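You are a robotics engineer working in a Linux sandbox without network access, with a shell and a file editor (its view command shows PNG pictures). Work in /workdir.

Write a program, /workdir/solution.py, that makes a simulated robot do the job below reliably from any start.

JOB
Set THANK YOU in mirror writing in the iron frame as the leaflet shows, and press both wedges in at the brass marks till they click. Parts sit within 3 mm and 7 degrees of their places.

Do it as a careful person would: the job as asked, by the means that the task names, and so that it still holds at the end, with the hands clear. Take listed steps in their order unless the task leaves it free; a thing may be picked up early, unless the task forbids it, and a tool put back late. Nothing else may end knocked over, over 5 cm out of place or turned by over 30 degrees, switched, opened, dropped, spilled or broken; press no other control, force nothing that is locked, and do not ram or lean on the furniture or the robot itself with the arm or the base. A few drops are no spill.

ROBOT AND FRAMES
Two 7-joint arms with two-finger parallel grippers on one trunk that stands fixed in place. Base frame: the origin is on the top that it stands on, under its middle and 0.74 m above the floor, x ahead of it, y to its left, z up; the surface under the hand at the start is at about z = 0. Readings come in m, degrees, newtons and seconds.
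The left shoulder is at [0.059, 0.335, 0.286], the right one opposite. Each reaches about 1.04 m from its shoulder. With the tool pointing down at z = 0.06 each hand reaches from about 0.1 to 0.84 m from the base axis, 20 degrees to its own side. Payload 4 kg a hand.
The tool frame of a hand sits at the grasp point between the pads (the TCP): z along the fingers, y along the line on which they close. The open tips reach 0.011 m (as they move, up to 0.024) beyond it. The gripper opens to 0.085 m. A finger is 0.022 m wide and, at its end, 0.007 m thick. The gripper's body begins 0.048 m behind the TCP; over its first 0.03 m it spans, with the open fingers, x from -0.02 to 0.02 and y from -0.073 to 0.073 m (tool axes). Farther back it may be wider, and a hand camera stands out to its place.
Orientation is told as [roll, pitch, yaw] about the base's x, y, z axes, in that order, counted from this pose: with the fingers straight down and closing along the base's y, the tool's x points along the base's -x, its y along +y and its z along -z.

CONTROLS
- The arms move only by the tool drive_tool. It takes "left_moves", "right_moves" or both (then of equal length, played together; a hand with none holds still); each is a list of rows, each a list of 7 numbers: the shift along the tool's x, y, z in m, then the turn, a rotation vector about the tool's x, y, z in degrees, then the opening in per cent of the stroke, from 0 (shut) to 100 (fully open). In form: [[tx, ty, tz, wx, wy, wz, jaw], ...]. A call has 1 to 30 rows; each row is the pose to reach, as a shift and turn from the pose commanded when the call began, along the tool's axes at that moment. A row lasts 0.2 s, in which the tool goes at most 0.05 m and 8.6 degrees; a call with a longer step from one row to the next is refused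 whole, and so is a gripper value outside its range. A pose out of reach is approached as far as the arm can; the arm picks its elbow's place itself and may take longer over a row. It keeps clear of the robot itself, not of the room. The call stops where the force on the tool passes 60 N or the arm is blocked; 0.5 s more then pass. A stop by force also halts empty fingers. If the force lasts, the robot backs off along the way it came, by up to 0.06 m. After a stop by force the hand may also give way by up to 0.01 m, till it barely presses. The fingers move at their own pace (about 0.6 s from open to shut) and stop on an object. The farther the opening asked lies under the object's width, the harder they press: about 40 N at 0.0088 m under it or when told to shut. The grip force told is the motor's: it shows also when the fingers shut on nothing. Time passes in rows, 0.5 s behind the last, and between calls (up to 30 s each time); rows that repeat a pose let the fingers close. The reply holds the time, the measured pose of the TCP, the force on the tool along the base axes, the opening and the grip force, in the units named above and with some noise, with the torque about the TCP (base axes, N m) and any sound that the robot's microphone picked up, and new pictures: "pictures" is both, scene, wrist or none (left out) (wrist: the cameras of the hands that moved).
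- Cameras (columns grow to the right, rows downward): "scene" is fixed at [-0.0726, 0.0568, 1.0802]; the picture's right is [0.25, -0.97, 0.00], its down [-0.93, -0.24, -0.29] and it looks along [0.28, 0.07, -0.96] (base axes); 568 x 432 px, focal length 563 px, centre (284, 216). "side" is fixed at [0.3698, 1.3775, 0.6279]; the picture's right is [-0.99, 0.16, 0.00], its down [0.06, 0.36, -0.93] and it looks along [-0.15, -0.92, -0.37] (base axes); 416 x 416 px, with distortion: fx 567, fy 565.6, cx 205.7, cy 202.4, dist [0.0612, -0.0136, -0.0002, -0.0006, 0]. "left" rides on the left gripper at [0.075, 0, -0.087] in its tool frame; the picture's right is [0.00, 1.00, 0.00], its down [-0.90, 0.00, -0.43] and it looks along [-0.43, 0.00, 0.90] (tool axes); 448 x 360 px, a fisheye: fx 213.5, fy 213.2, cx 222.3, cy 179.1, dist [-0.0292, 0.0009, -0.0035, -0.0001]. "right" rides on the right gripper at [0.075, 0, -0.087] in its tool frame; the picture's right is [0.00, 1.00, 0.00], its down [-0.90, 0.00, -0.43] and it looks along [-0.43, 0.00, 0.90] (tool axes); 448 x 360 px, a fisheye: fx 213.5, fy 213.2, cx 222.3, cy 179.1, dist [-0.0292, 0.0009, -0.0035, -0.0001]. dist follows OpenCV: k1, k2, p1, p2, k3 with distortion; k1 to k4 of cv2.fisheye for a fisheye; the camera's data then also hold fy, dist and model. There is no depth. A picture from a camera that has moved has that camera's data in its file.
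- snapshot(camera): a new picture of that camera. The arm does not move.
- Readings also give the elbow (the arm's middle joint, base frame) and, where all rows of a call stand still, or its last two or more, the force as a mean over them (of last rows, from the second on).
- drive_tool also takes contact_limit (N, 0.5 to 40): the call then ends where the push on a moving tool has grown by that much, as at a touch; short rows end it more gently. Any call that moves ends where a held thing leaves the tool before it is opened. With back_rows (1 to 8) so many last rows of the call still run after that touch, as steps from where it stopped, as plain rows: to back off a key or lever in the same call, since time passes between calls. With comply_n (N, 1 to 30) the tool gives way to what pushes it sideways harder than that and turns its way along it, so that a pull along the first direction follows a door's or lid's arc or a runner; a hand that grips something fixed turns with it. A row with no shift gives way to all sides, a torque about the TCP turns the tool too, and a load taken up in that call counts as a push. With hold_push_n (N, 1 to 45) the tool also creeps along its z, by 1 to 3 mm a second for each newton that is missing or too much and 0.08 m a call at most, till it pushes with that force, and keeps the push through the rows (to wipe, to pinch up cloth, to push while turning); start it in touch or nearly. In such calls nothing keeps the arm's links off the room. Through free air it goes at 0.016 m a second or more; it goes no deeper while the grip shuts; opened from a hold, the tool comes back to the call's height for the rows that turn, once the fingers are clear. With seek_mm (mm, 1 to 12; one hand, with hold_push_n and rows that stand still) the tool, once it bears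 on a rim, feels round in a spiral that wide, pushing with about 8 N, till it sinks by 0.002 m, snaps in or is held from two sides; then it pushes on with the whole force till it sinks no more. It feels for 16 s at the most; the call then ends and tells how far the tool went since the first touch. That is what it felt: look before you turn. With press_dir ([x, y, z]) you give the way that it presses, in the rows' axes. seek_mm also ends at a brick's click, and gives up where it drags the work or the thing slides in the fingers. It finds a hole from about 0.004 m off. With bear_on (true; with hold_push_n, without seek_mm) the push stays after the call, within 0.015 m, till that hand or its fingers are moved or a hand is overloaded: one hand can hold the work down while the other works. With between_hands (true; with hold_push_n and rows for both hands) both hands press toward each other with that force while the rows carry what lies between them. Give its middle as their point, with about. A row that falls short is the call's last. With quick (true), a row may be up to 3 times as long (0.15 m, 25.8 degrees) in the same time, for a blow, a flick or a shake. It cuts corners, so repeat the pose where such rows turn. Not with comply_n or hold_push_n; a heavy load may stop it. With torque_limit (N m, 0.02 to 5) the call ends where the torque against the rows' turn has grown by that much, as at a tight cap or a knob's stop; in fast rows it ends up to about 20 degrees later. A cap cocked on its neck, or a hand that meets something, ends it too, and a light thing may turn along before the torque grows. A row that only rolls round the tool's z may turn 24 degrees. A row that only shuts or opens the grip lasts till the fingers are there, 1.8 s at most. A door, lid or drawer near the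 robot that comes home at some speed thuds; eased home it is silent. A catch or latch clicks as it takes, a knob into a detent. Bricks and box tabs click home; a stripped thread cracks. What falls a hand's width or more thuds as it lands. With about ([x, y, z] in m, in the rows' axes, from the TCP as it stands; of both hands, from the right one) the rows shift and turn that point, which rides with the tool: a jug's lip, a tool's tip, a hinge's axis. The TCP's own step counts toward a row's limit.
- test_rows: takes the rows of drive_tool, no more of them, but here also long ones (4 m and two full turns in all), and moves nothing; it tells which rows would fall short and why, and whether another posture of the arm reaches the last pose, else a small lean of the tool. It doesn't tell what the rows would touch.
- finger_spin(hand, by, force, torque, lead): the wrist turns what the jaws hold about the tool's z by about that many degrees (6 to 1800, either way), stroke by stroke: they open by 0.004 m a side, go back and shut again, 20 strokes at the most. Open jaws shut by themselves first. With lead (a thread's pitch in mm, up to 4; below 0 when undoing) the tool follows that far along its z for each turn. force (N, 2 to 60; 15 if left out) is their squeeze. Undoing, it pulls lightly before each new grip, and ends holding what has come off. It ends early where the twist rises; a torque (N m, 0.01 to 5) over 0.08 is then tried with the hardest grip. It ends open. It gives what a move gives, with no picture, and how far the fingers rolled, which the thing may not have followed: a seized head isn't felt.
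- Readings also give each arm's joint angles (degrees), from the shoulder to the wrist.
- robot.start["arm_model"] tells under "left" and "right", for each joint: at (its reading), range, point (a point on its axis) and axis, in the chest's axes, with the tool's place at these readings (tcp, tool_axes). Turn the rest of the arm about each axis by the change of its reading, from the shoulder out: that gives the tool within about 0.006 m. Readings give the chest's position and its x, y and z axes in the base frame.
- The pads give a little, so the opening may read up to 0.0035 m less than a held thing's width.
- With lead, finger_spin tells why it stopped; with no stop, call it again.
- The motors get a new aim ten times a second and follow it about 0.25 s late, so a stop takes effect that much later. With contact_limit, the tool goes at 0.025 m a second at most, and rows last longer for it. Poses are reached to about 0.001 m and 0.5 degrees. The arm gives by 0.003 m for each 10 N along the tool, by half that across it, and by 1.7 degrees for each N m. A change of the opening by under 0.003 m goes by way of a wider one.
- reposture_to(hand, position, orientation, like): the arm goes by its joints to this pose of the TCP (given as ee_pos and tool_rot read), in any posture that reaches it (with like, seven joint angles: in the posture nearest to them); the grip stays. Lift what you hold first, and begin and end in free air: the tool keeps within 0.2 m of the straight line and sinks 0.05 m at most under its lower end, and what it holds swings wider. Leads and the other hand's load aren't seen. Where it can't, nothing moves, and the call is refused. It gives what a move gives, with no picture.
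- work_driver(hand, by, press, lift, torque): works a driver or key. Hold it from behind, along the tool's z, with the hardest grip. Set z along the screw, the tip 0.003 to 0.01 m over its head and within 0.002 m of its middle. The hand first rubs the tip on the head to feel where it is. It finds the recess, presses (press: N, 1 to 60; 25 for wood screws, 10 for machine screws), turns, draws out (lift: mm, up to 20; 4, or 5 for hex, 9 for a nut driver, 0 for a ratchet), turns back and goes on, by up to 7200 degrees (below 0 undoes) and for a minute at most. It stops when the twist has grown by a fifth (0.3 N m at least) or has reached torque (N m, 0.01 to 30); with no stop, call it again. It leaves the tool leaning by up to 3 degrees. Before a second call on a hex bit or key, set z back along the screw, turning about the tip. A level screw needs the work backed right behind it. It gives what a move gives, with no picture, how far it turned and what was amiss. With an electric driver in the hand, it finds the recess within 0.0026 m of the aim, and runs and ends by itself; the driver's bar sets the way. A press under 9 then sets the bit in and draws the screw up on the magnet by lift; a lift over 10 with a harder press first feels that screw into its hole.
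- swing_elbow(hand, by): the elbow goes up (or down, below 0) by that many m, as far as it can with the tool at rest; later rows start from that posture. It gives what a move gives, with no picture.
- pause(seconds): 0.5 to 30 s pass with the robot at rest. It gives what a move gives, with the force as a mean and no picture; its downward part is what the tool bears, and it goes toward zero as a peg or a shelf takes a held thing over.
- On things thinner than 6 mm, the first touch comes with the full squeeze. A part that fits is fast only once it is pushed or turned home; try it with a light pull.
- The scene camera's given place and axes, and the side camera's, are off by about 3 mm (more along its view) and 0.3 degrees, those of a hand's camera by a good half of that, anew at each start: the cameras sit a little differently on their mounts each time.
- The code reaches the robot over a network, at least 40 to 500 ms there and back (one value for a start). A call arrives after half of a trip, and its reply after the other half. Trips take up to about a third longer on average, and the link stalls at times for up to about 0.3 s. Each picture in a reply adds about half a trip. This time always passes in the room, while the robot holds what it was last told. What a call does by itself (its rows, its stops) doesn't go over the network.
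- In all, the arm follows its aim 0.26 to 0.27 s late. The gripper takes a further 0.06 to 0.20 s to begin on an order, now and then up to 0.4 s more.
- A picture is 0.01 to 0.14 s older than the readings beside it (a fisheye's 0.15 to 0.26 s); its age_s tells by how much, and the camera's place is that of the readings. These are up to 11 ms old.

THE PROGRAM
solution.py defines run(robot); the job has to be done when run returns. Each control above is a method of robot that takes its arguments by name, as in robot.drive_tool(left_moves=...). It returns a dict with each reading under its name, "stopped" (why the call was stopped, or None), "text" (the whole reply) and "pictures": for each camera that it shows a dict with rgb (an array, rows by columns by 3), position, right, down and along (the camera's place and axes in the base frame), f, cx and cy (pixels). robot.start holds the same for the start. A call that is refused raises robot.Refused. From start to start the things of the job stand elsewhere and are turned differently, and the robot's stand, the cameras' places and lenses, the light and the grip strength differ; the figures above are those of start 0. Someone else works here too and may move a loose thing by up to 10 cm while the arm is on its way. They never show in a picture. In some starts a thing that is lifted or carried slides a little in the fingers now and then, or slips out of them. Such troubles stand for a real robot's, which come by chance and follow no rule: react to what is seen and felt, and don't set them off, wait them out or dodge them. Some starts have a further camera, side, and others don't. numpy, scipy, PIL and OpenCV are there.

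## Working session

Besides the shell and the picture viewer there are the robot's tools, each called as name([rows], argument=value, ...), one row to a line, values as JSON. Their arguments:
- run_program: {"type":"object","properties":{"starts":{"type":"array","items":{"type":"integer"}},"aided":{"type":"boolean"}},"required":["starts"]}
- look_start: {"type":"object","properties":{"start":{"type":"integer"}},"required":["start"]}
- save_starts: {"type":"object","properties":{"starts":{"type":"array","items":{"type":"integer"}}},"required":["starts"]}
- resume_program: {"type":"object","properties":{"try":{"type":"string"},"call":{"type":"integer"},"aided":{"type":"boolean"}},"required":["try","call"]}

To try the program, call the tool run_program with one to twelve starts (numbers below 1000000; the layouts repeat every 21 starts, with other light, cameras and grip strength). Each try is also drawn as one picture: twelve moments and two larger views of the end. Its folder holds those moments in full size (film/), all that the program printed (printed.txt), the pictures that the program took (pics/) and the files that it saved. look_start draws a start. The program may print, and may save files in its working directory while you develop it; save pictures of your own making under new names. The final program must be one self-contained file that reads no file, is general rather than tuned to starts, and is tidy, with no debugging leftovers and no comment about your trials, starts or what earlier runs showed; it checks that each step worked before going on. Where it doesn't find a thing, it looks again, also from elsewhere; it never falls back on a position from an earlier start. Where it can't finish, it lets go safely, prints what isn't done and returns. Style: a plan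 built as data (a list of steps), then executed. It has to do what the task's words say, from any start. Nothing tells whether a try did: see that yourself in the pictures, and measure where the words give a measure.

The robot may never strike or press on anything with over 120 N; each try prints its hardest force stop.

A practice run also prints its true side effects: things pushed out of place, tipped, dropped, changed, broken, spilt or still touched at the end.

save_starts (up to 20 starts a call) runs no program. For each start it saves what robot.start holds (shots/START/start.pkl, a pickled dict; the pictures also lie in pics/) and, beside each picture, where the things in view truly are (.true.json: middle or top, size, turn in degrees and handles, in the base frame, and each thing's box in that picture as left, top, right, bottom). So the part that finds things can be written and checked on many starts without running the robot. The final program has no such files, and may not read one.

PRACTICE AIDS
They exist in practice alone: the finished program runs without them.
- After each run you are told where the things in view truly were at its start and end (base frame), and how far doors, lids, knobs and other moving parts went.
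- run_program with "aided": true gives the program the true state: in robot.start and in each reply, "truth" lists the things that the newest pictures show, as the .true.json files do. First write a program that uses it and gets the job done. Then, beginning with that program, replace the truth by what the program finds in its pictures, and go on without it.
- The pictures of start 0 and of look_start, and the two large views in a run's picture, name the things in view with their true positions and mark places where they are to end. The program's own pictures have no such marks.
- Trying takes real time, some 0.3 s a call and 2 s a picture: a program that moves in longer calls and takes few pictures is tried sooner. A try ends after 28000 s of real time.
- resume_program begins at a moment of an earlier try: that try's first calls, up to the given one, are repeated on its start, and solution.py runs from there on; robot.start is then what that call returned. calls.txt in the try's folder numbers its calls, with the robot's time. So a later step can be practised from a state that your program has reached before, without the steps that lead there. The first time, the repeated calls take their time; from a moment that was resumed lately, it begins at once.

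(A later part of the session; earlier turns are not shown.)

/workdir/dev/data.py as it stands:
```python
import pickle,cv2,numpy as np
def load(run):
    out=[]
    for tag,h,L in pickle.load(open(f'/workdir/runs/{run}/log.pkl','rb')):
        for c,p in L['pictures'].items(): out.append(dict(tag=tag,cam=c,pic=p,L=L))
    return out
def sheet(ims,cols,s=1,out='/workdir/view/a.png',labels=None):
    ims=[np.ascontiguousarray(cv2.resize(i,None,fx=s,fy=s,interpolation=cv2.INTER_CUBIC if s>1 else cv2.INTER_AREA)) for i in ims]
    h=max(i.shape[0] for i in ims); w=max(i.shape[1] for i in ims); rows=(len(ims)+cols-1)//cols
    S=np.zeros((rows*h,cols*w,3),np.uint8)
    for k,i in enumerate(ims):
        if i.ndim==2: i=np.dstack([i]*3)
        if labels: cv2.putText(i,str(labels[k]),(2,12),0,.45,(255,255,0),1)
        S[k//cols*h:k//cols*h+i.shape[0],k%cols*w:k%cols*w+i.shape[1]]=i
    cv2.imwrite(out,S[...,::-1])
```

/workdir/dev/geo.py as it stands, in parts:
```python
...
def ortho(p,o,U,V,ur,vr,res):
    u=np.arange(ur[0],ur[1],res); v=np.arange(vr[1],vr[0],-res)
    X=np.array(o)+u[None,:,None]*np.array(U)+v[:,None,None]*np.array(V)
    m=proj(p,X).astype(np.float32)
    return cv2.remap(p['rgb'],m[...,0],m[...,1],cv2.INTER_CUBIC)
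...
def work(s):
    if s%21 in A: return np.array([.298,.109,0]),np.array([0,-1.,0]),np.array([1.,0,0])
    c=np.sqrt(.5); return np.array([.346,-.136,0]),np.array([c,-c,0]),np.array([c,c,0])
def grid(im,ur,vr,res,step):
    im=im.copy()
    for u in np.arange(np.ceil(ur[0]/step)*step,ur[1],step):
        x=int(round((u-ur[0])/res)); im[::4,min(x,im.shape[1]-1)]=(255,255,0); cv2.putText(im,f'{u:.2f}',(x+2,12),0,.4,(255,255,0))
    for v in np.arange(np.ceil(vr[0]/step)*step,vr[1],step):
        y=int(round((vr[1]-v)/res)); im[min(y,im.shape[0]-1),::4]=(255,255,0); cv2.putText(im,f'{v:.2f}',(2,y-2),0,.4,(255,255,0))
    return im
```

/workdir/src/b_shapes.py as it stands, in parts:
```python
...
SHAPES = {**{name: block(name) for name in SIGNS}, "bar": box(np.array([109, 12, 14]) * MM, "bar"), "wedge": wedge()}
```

View /workdir/view/a.png

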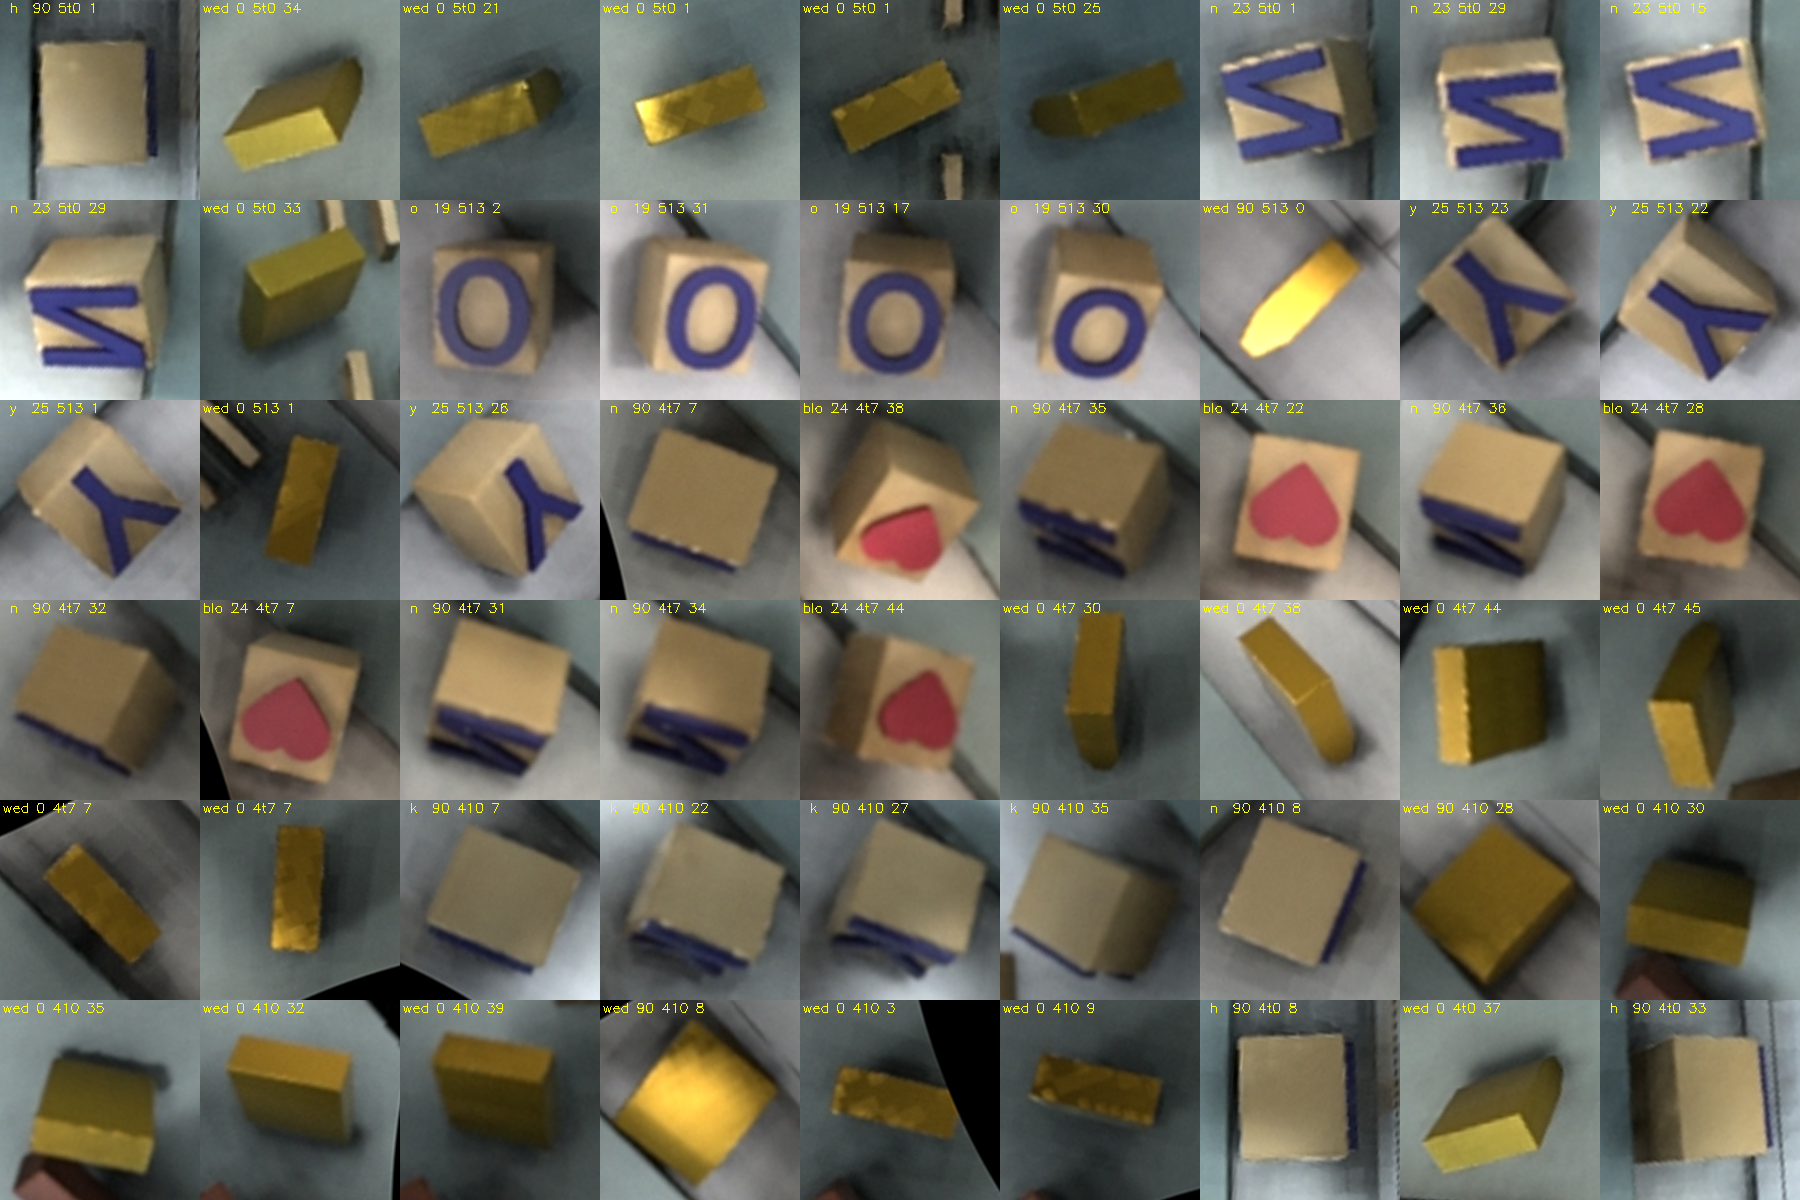

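```bash
cd /workdir && grep -E "NOISE|TOUCH at|LEFT" runs/006_start0/dev.txt | cut -c1-260; python - <<'EOF'
import sys,pickle; sys.path.insert(0,'dev')
from data import *
D=load('006_start0'); print([(d['tag'],d['cam']) for d in D])
print(D[0]['L']['text'][:1500]); print(list(D[0]['L']))
st=pickle.load(open('shots/0/start.pkl','rb')); print(list(st)); print(st['arm_model']['left'])
sheet([d['pic']['rgb'] for d in D],3,1.4)
EOF
```

```text
NOISE 0 [[-0.1, -0.1, -0.1, -0.1, -0.1, -0.1, -0.1, -0.1], [-0.3, -0.3, -0.3, -0.3, -0.3, -0.3, -0.3, -0.3], [-0.3, -0.2, -0.2, -0.2, -0.2, -0.2, -0.2, -0.2]]
NOISE 0.0002 [[-0.1, -0.6, -0.7, -0.7, -0.7, -0.7, -0.7, -0.7], [-0.3, -1.3, -1.2, -1.2, -1.2, -1.2, -1.2, -1.2], [-0.0, -1.5, -1.2, -1.4, -1.2, -1.4, -1.2, -1.4]]
NOISE 0.001 [[-1.6, -1.6, -1.5, -1.2, -1.1, -1.5, -0.0, -0.0], [-1.0, -0.9, -1.0, -1.2, -1.3, -2.4, -1.6, -1.7], [-0.4, -0.2, -0.2, -1.0, -1.2, -1.2, -1.2, -1.0]]
NOISE 0.005 [[-0.3, -1.0, -1.1, -0.7, -1.0, -0.4, -0.9, -1.2], [-1.3, -1.7, -1.5, -1.1, -1.0, -1.4, -0.9, -1.9], [-1.4, -1.8, -2.1, -0.9, -1.0, -0.7, -0.6, -1.2]]
NOISE 0.02 [[-1.2, -1.3, -0.5, -1.0, -0.7, -0.2, -0.7, 0.2], [-3.0, -2.7, -2.0, -2.2, -1.7, -2.2, -1.6, -1.6], [-2.2, -1.6, -1.4, -0.9, -0.4, -0.4, -1.0, -0.4]]
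NOISE slow [-0.7 -1.3 -0.5] [-0.7 -1.3 -0.6]
NOISE slow [-0.8 -1.4 -1.3] [-0.8 -1.4 -1.2]
NOISE slow [-0.9 -1.4 -1.3] [-0.9 -1.4 -1.3]
NOISE slow [-0.3 -1.4 -1.7] [-0.3 -1.4 -1.6]
TOUCH at left [-0.8 36.4 46. ]
TOUCH at left [  0.7 -36.2  46. ]
TOUCH at left [ 0.1 31.4 42.6]
TOUCH at left [  0.3 -35.9  43.5]
TOUCH at left [ 0.3 30.4 39.6]
TOUCH at left [ -0.3 -30.1  39.8]
LEFT [[0.9999984769132878, 0.0017453257076118802, 3.0461711048092853e-06, 0.2996], [0.0017453283658983227, -0.9999969538288952, -0.0017453257076118663, 0.2208], [0.0, 0.0017453283658983088, -0.9999984769132877, 0.1402], [0.0, 0.0, 0.0, 1.0]]
TOUCH at right [-0.4 36.5 46.4]
TOUCH at right [ -1.  -36.3  46.3]
TOUCH at right [ 0.7 31.5 42.4]
TOUCH at right [ -1.  -36.2  43.2]
TOUCH at right [-0.2 30.6 40.4]
TOUCH at right [ -0.4 -30.2  40.1]
[('grip', 'right'), ('grip', 'right'), ('grip', 'side')]
time_s: 113.7
left_ee_pos: [0.3002, 0.2184, 0.1408]
left_tool_rot: [0.0, 0.0, 89.9]
left_force: [-0.2, 0.0, 0.0]
left_ft_torque: [0.02, 0.0, -0.01]
left_width: 0.0299
left_grasp_force: 0.1
left_joint angles: [10.7, 10.9, -16.0, 132.0, 4.9, 37.5, 59.8]
left_elbow: [0.1382, 0.3213, 0.7005]
right_ee_pos: [0.2991, -0.0214, 0.119]
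right_tool_rot: [0.1, -49.9, 89.9]
right_force: [0.2, 0.1, -0.9]
right_ft_torque: [0.01, -0.04, -0.02]
right_width: 0.0851
right_grasp_force: 0.1
right_joint angles: [35.6, 36.3, 25.9, 144.2, -100.9, 64.0, -6.7]
right_elbow: [0.2691, -0.1874, 0.6232]
right joints allow a turn about the tool's z of: [170.0, -180.0]
chest position: [-0.0, 0.0002, 0.2857]
chest axes: [[1.0, 0.0, 0.0], [0.0, 1.0, 0.0], [0.0, 0.0, 1.0]]
['stopped', 'text', 'time_s', 'left_ee_pos', 'left_tool_rot', 'left_force', 'left_ft_torque', 'left_width', 'left_grasp_force', 'left_joint angles', 'left_elbow', 'right_ee_pos', 'right_tool_rot', 'right_force', 'right_ft_torque', 'right_width', 'right_grasp_force', 'right_joint angles', 'right_elbow', "right joints allow a turn about the tool's z of", 'chest position', 'chest axes', 'truth', 'pictures']
['stopped', 'text', 'time_s', 'left_ee_pos', 'left_tool_rot', 'left_force', 'left_ft_torque', 'left_width', 'left_grasp_force', 'left_joint angles', 'left_elbow', 'right_ee_pos', 'right_tool_rot', 'right_force', 'right_ft_torque', 'right_width', 'right_grasp_force', 'right_joint angles', 'right_elbow', 'chest position', 'chest axes', 'pictures', 'arm_model']
{'at': [-8.73, 23.48, 29.71, 80.8, -11.61, 78.76, -141.32], 'range': [[-175.0, 175.0], [-126.0, 126.0], [-175.0, 175.0], [2.0, 145.0], [-175.0, 175.0], [-117.0, 117.0], [-175.0, 175.0]], 'point': [[0.06, 0.33, -0.1283], [0.0592, 0.3353, 0.0], [0.1411, 0.3543, 0.193], [0.2276, 0.362, 0.3847], [0.391, 0.4847, 0.3428], [0.4722, 0.5494, 0.3221], [0.4723, 0.5493, 0.1547]], 'axis': [[0.0, 0.0, -1.0], [-0.1518, 0.9884, 0.0], [0.3938, 0.0605, 0.9172], [-0.5811, 0.7895, 0.1975], [0.766, 0.6126, -0.195], [-0.6246, 0.781, 0.0001], [-0.0002, 0.0, -1.0]], 'slides': [False, False, False, False, False, False, False], 'tcp':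 [0.4723, 0.5493, 0.0126], 'tool_axes': [[-1.0, 0.0005, 0.0002], [0.0005, 1.0, 0.0], [-0.0002, 0.0, -1.0]]}
```

View /workdir/view/a.png

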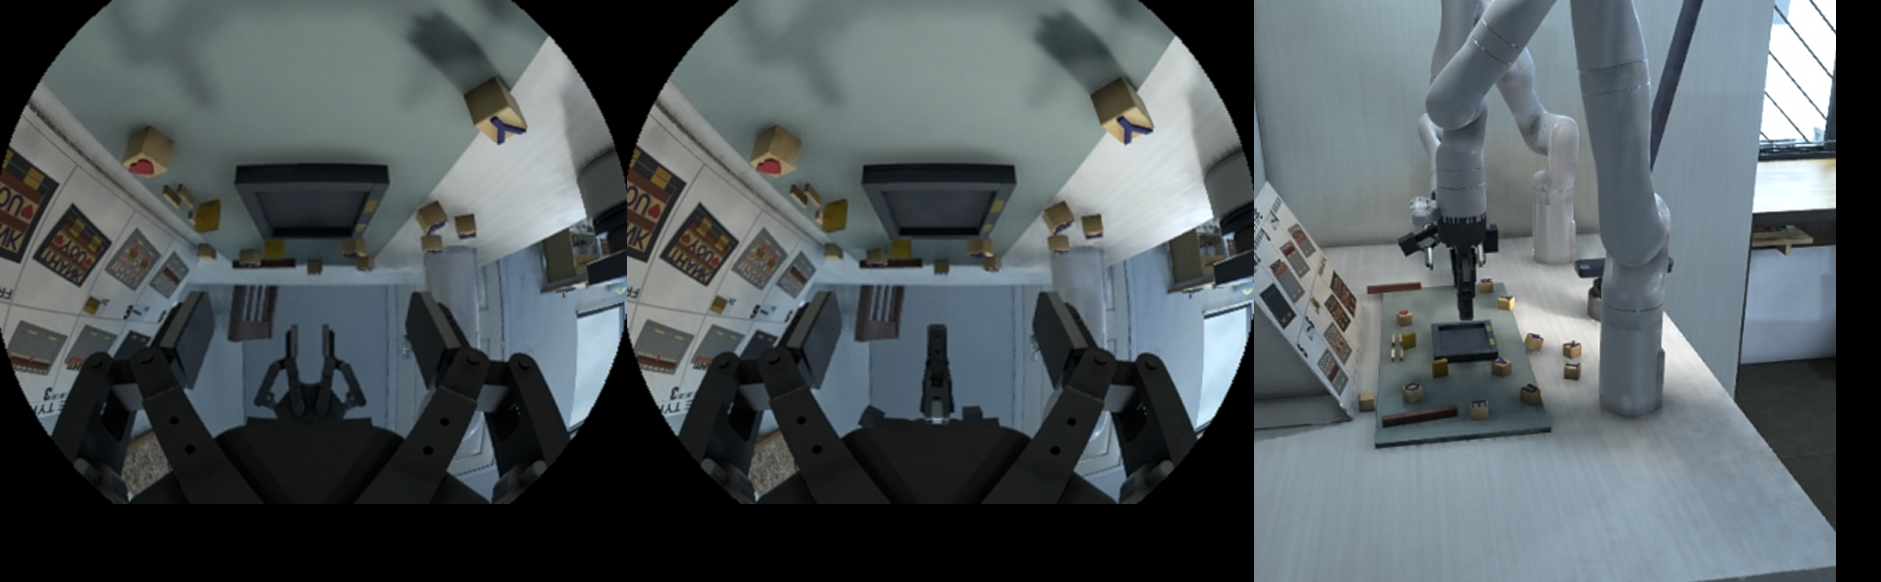

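```bash
cd /workdir && python - <<'EOF'
import sys,pickle; sys.path.insert(0,'dev')
from data import *; from geo import *
D=load('006_start0'); ims=[]
for d,U,o in ((D[0],[1,0,0],[.3002,.2184,.1408]),(D[1],[1,0,0],[.2996,.2208,.1402]),(D[2],[1,0,0],[.2996,.2208,.1402])):
    ur,vr=(-.12,.12),(-.04,.36)
    im=ortho(d['pic'],o,U,[0,0,1],ur,vr,.0004); im=np.clip(im*2.2,0,255).astype(np.uint8)
    ims.append(grid(im,ur,vr,.0004,.02))
sheet(ims,3,1)
EOF
```

```text
(no output)
```

View /workdir/view/a.png

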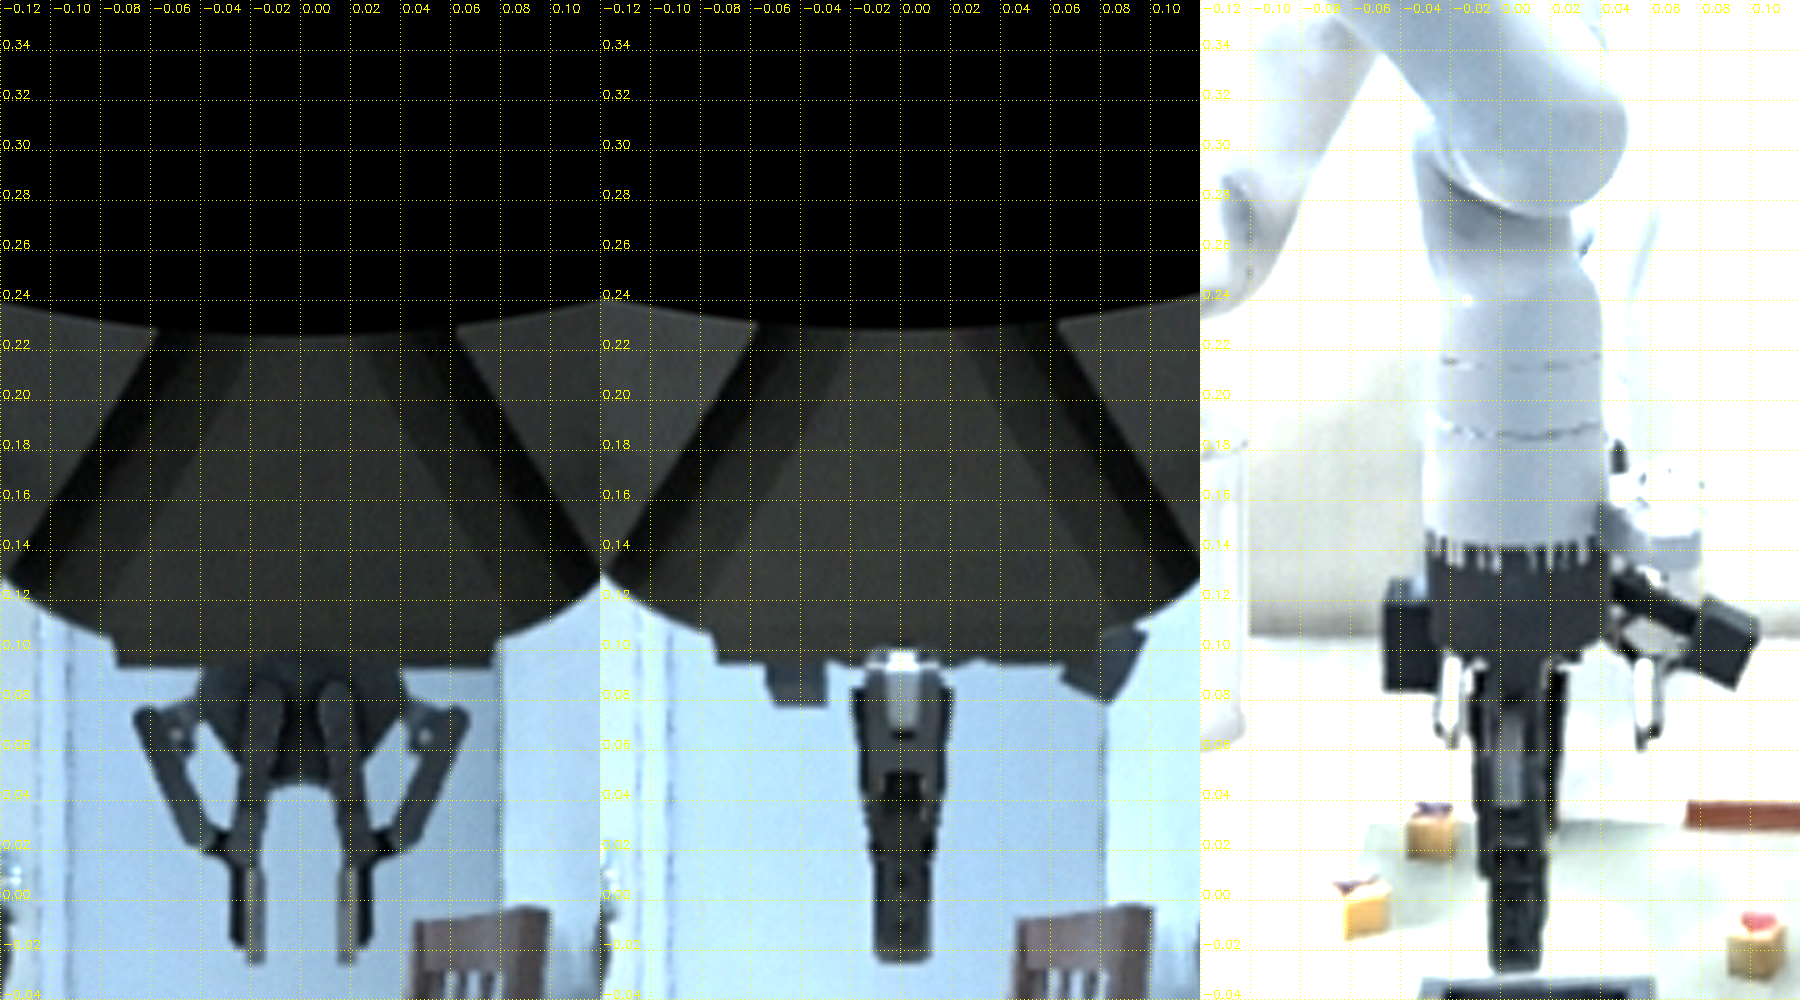

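```bash
cd /workdir
python - <<'EOF'
import sys,pickle; sys.path.insert(0,'/workdir/dev')
from data import *; from geo import *
import glob
# leaflet on its plane, holders from above
D=load('005_start0'); o,U,V=work(0)
import json
def pic(n):
    p=json.load(open(f'/workdir/runs/003_start0/pics/{n}_right.json')); p['rgb']=cv2.imread(f'/workdir/runs/003_start0/pics/{n}_right.png')[...,::-1].copy(); return p
ims=[]
for n in ('002','003','004','007'):
    p=pic(n)
    a=np.radians(35); S=V*np.sin(a)+np.array([0,0,1])*np.cos(a)
    ur,vr=(-.24,.24),(-.03,.35)
    ims.append(grid(ortho(p,o+V*.180,U,S,ur,vr,.0006),ur,vr,.0006,.03))
sheet(ims,2,1)
EOF
```

```text
(no output)
```

View /workdir/view/a.png

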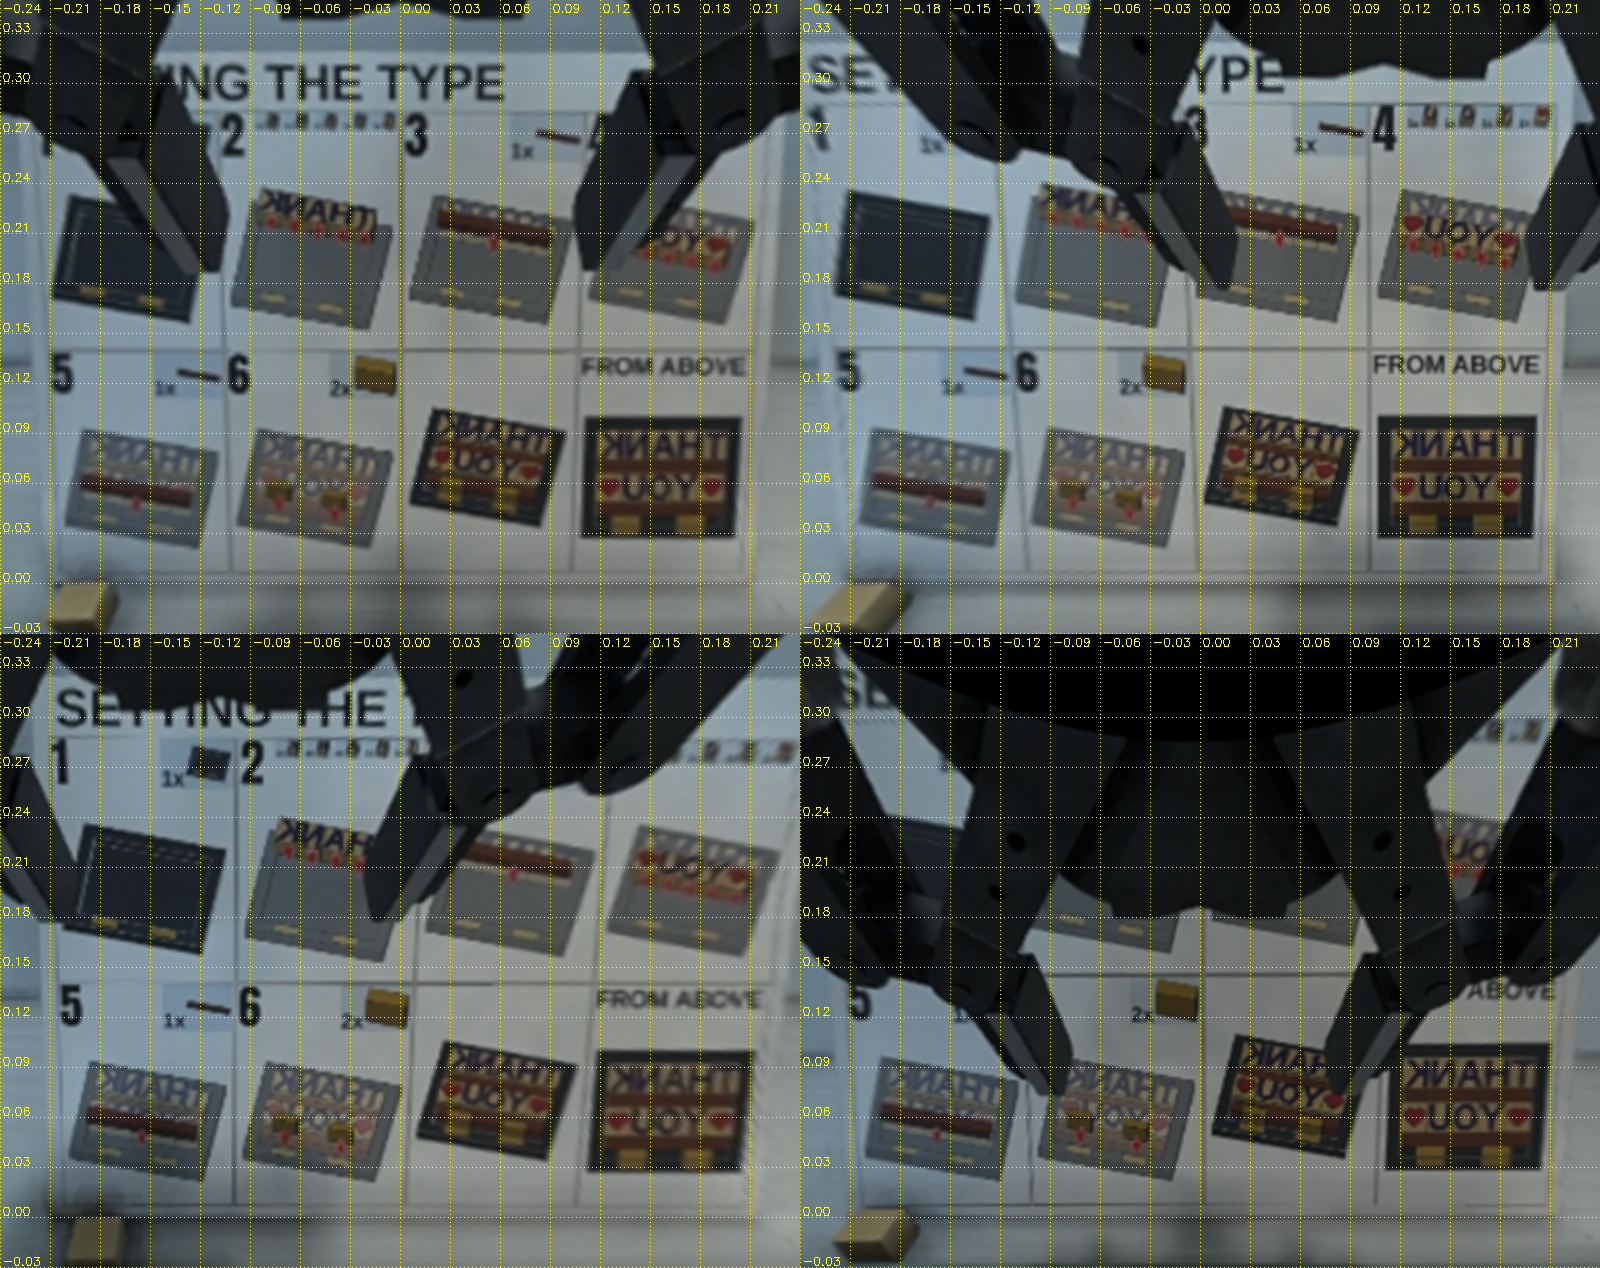

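```bash
cd /workdir && python - <<'EOF'
import sys,pickle; sys.path.insert(0,'/workdir/dev')
from data import *; from geo import *
import json
from scipy.optimize import minimize
o,U,V=work(0)
def pic(n):
    p=json.load(open(f'/workdir/runs/003_start0/pics/{n}_right.json')); p['rgb']=cv2.imread(f'/workdir/runs/003_start0/pics/{n}_right.png')[...,::-1].copy(); return p
P=[pic(n) for n in ('002','003','004','006','007','008')]
def ims(x,ur,vr,res,P=P):
    a=np.radians(x[1]); S=V*np.sin(a)+np.array([0,0,1])*np.cos(a)
    return [ortho(p,o+V*x[0]/1000,U,S,ur,vr,res) for p in P]
def cost(x):
    c=0
    for vr,PP in (((.01,.11),P),((.01,.17),P[:3])):
        I=[np.log(i.mean(-1)+5) for i in ims(x,(-.2,.2),vr,.002,PP)]
        I=np.array([cv2.GaussianBlur(i,(0,0),1)-cv2.GaussianBlur(i,(0,0),5) for i in I]); c+=np.abs(I-np.median(I,0)).mean()
    return c
r=minimize(cost,[180,31],method='Nelder-Mead',options=dict(initial_simplex=[[180,31],[184,31],[180,28]])); print(r.x,r.fun)
ur,vr=(-.24,.24),(-.03,.33)
I=ims(r.x,ur,vr,.0005,P[:3]); im=np.max(I,0)
sheet([grid(im,ur,vr,.0005,.02)],1,1.3)
print(pickle.load(open('shots/0/start.pkl','rb')).keys() and [t for t in json.load(open('shots/0/pics/000_scene.true.json'))['things'] if 'leaf' in t['name']])
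EOF
```

```text
[176.605394    29.64584565] 0.04662529056705668
[{'name': 'type setting leaflet', 'centre': [0.573, 0.109, 0.133], 'size': [0.42, 0.193, 0.265], 'yaw': -90.0, 'tilt': 0, 'foot_top_z': [0.0, 0.265], 'box': [225, 0, 449, 144]}]
```

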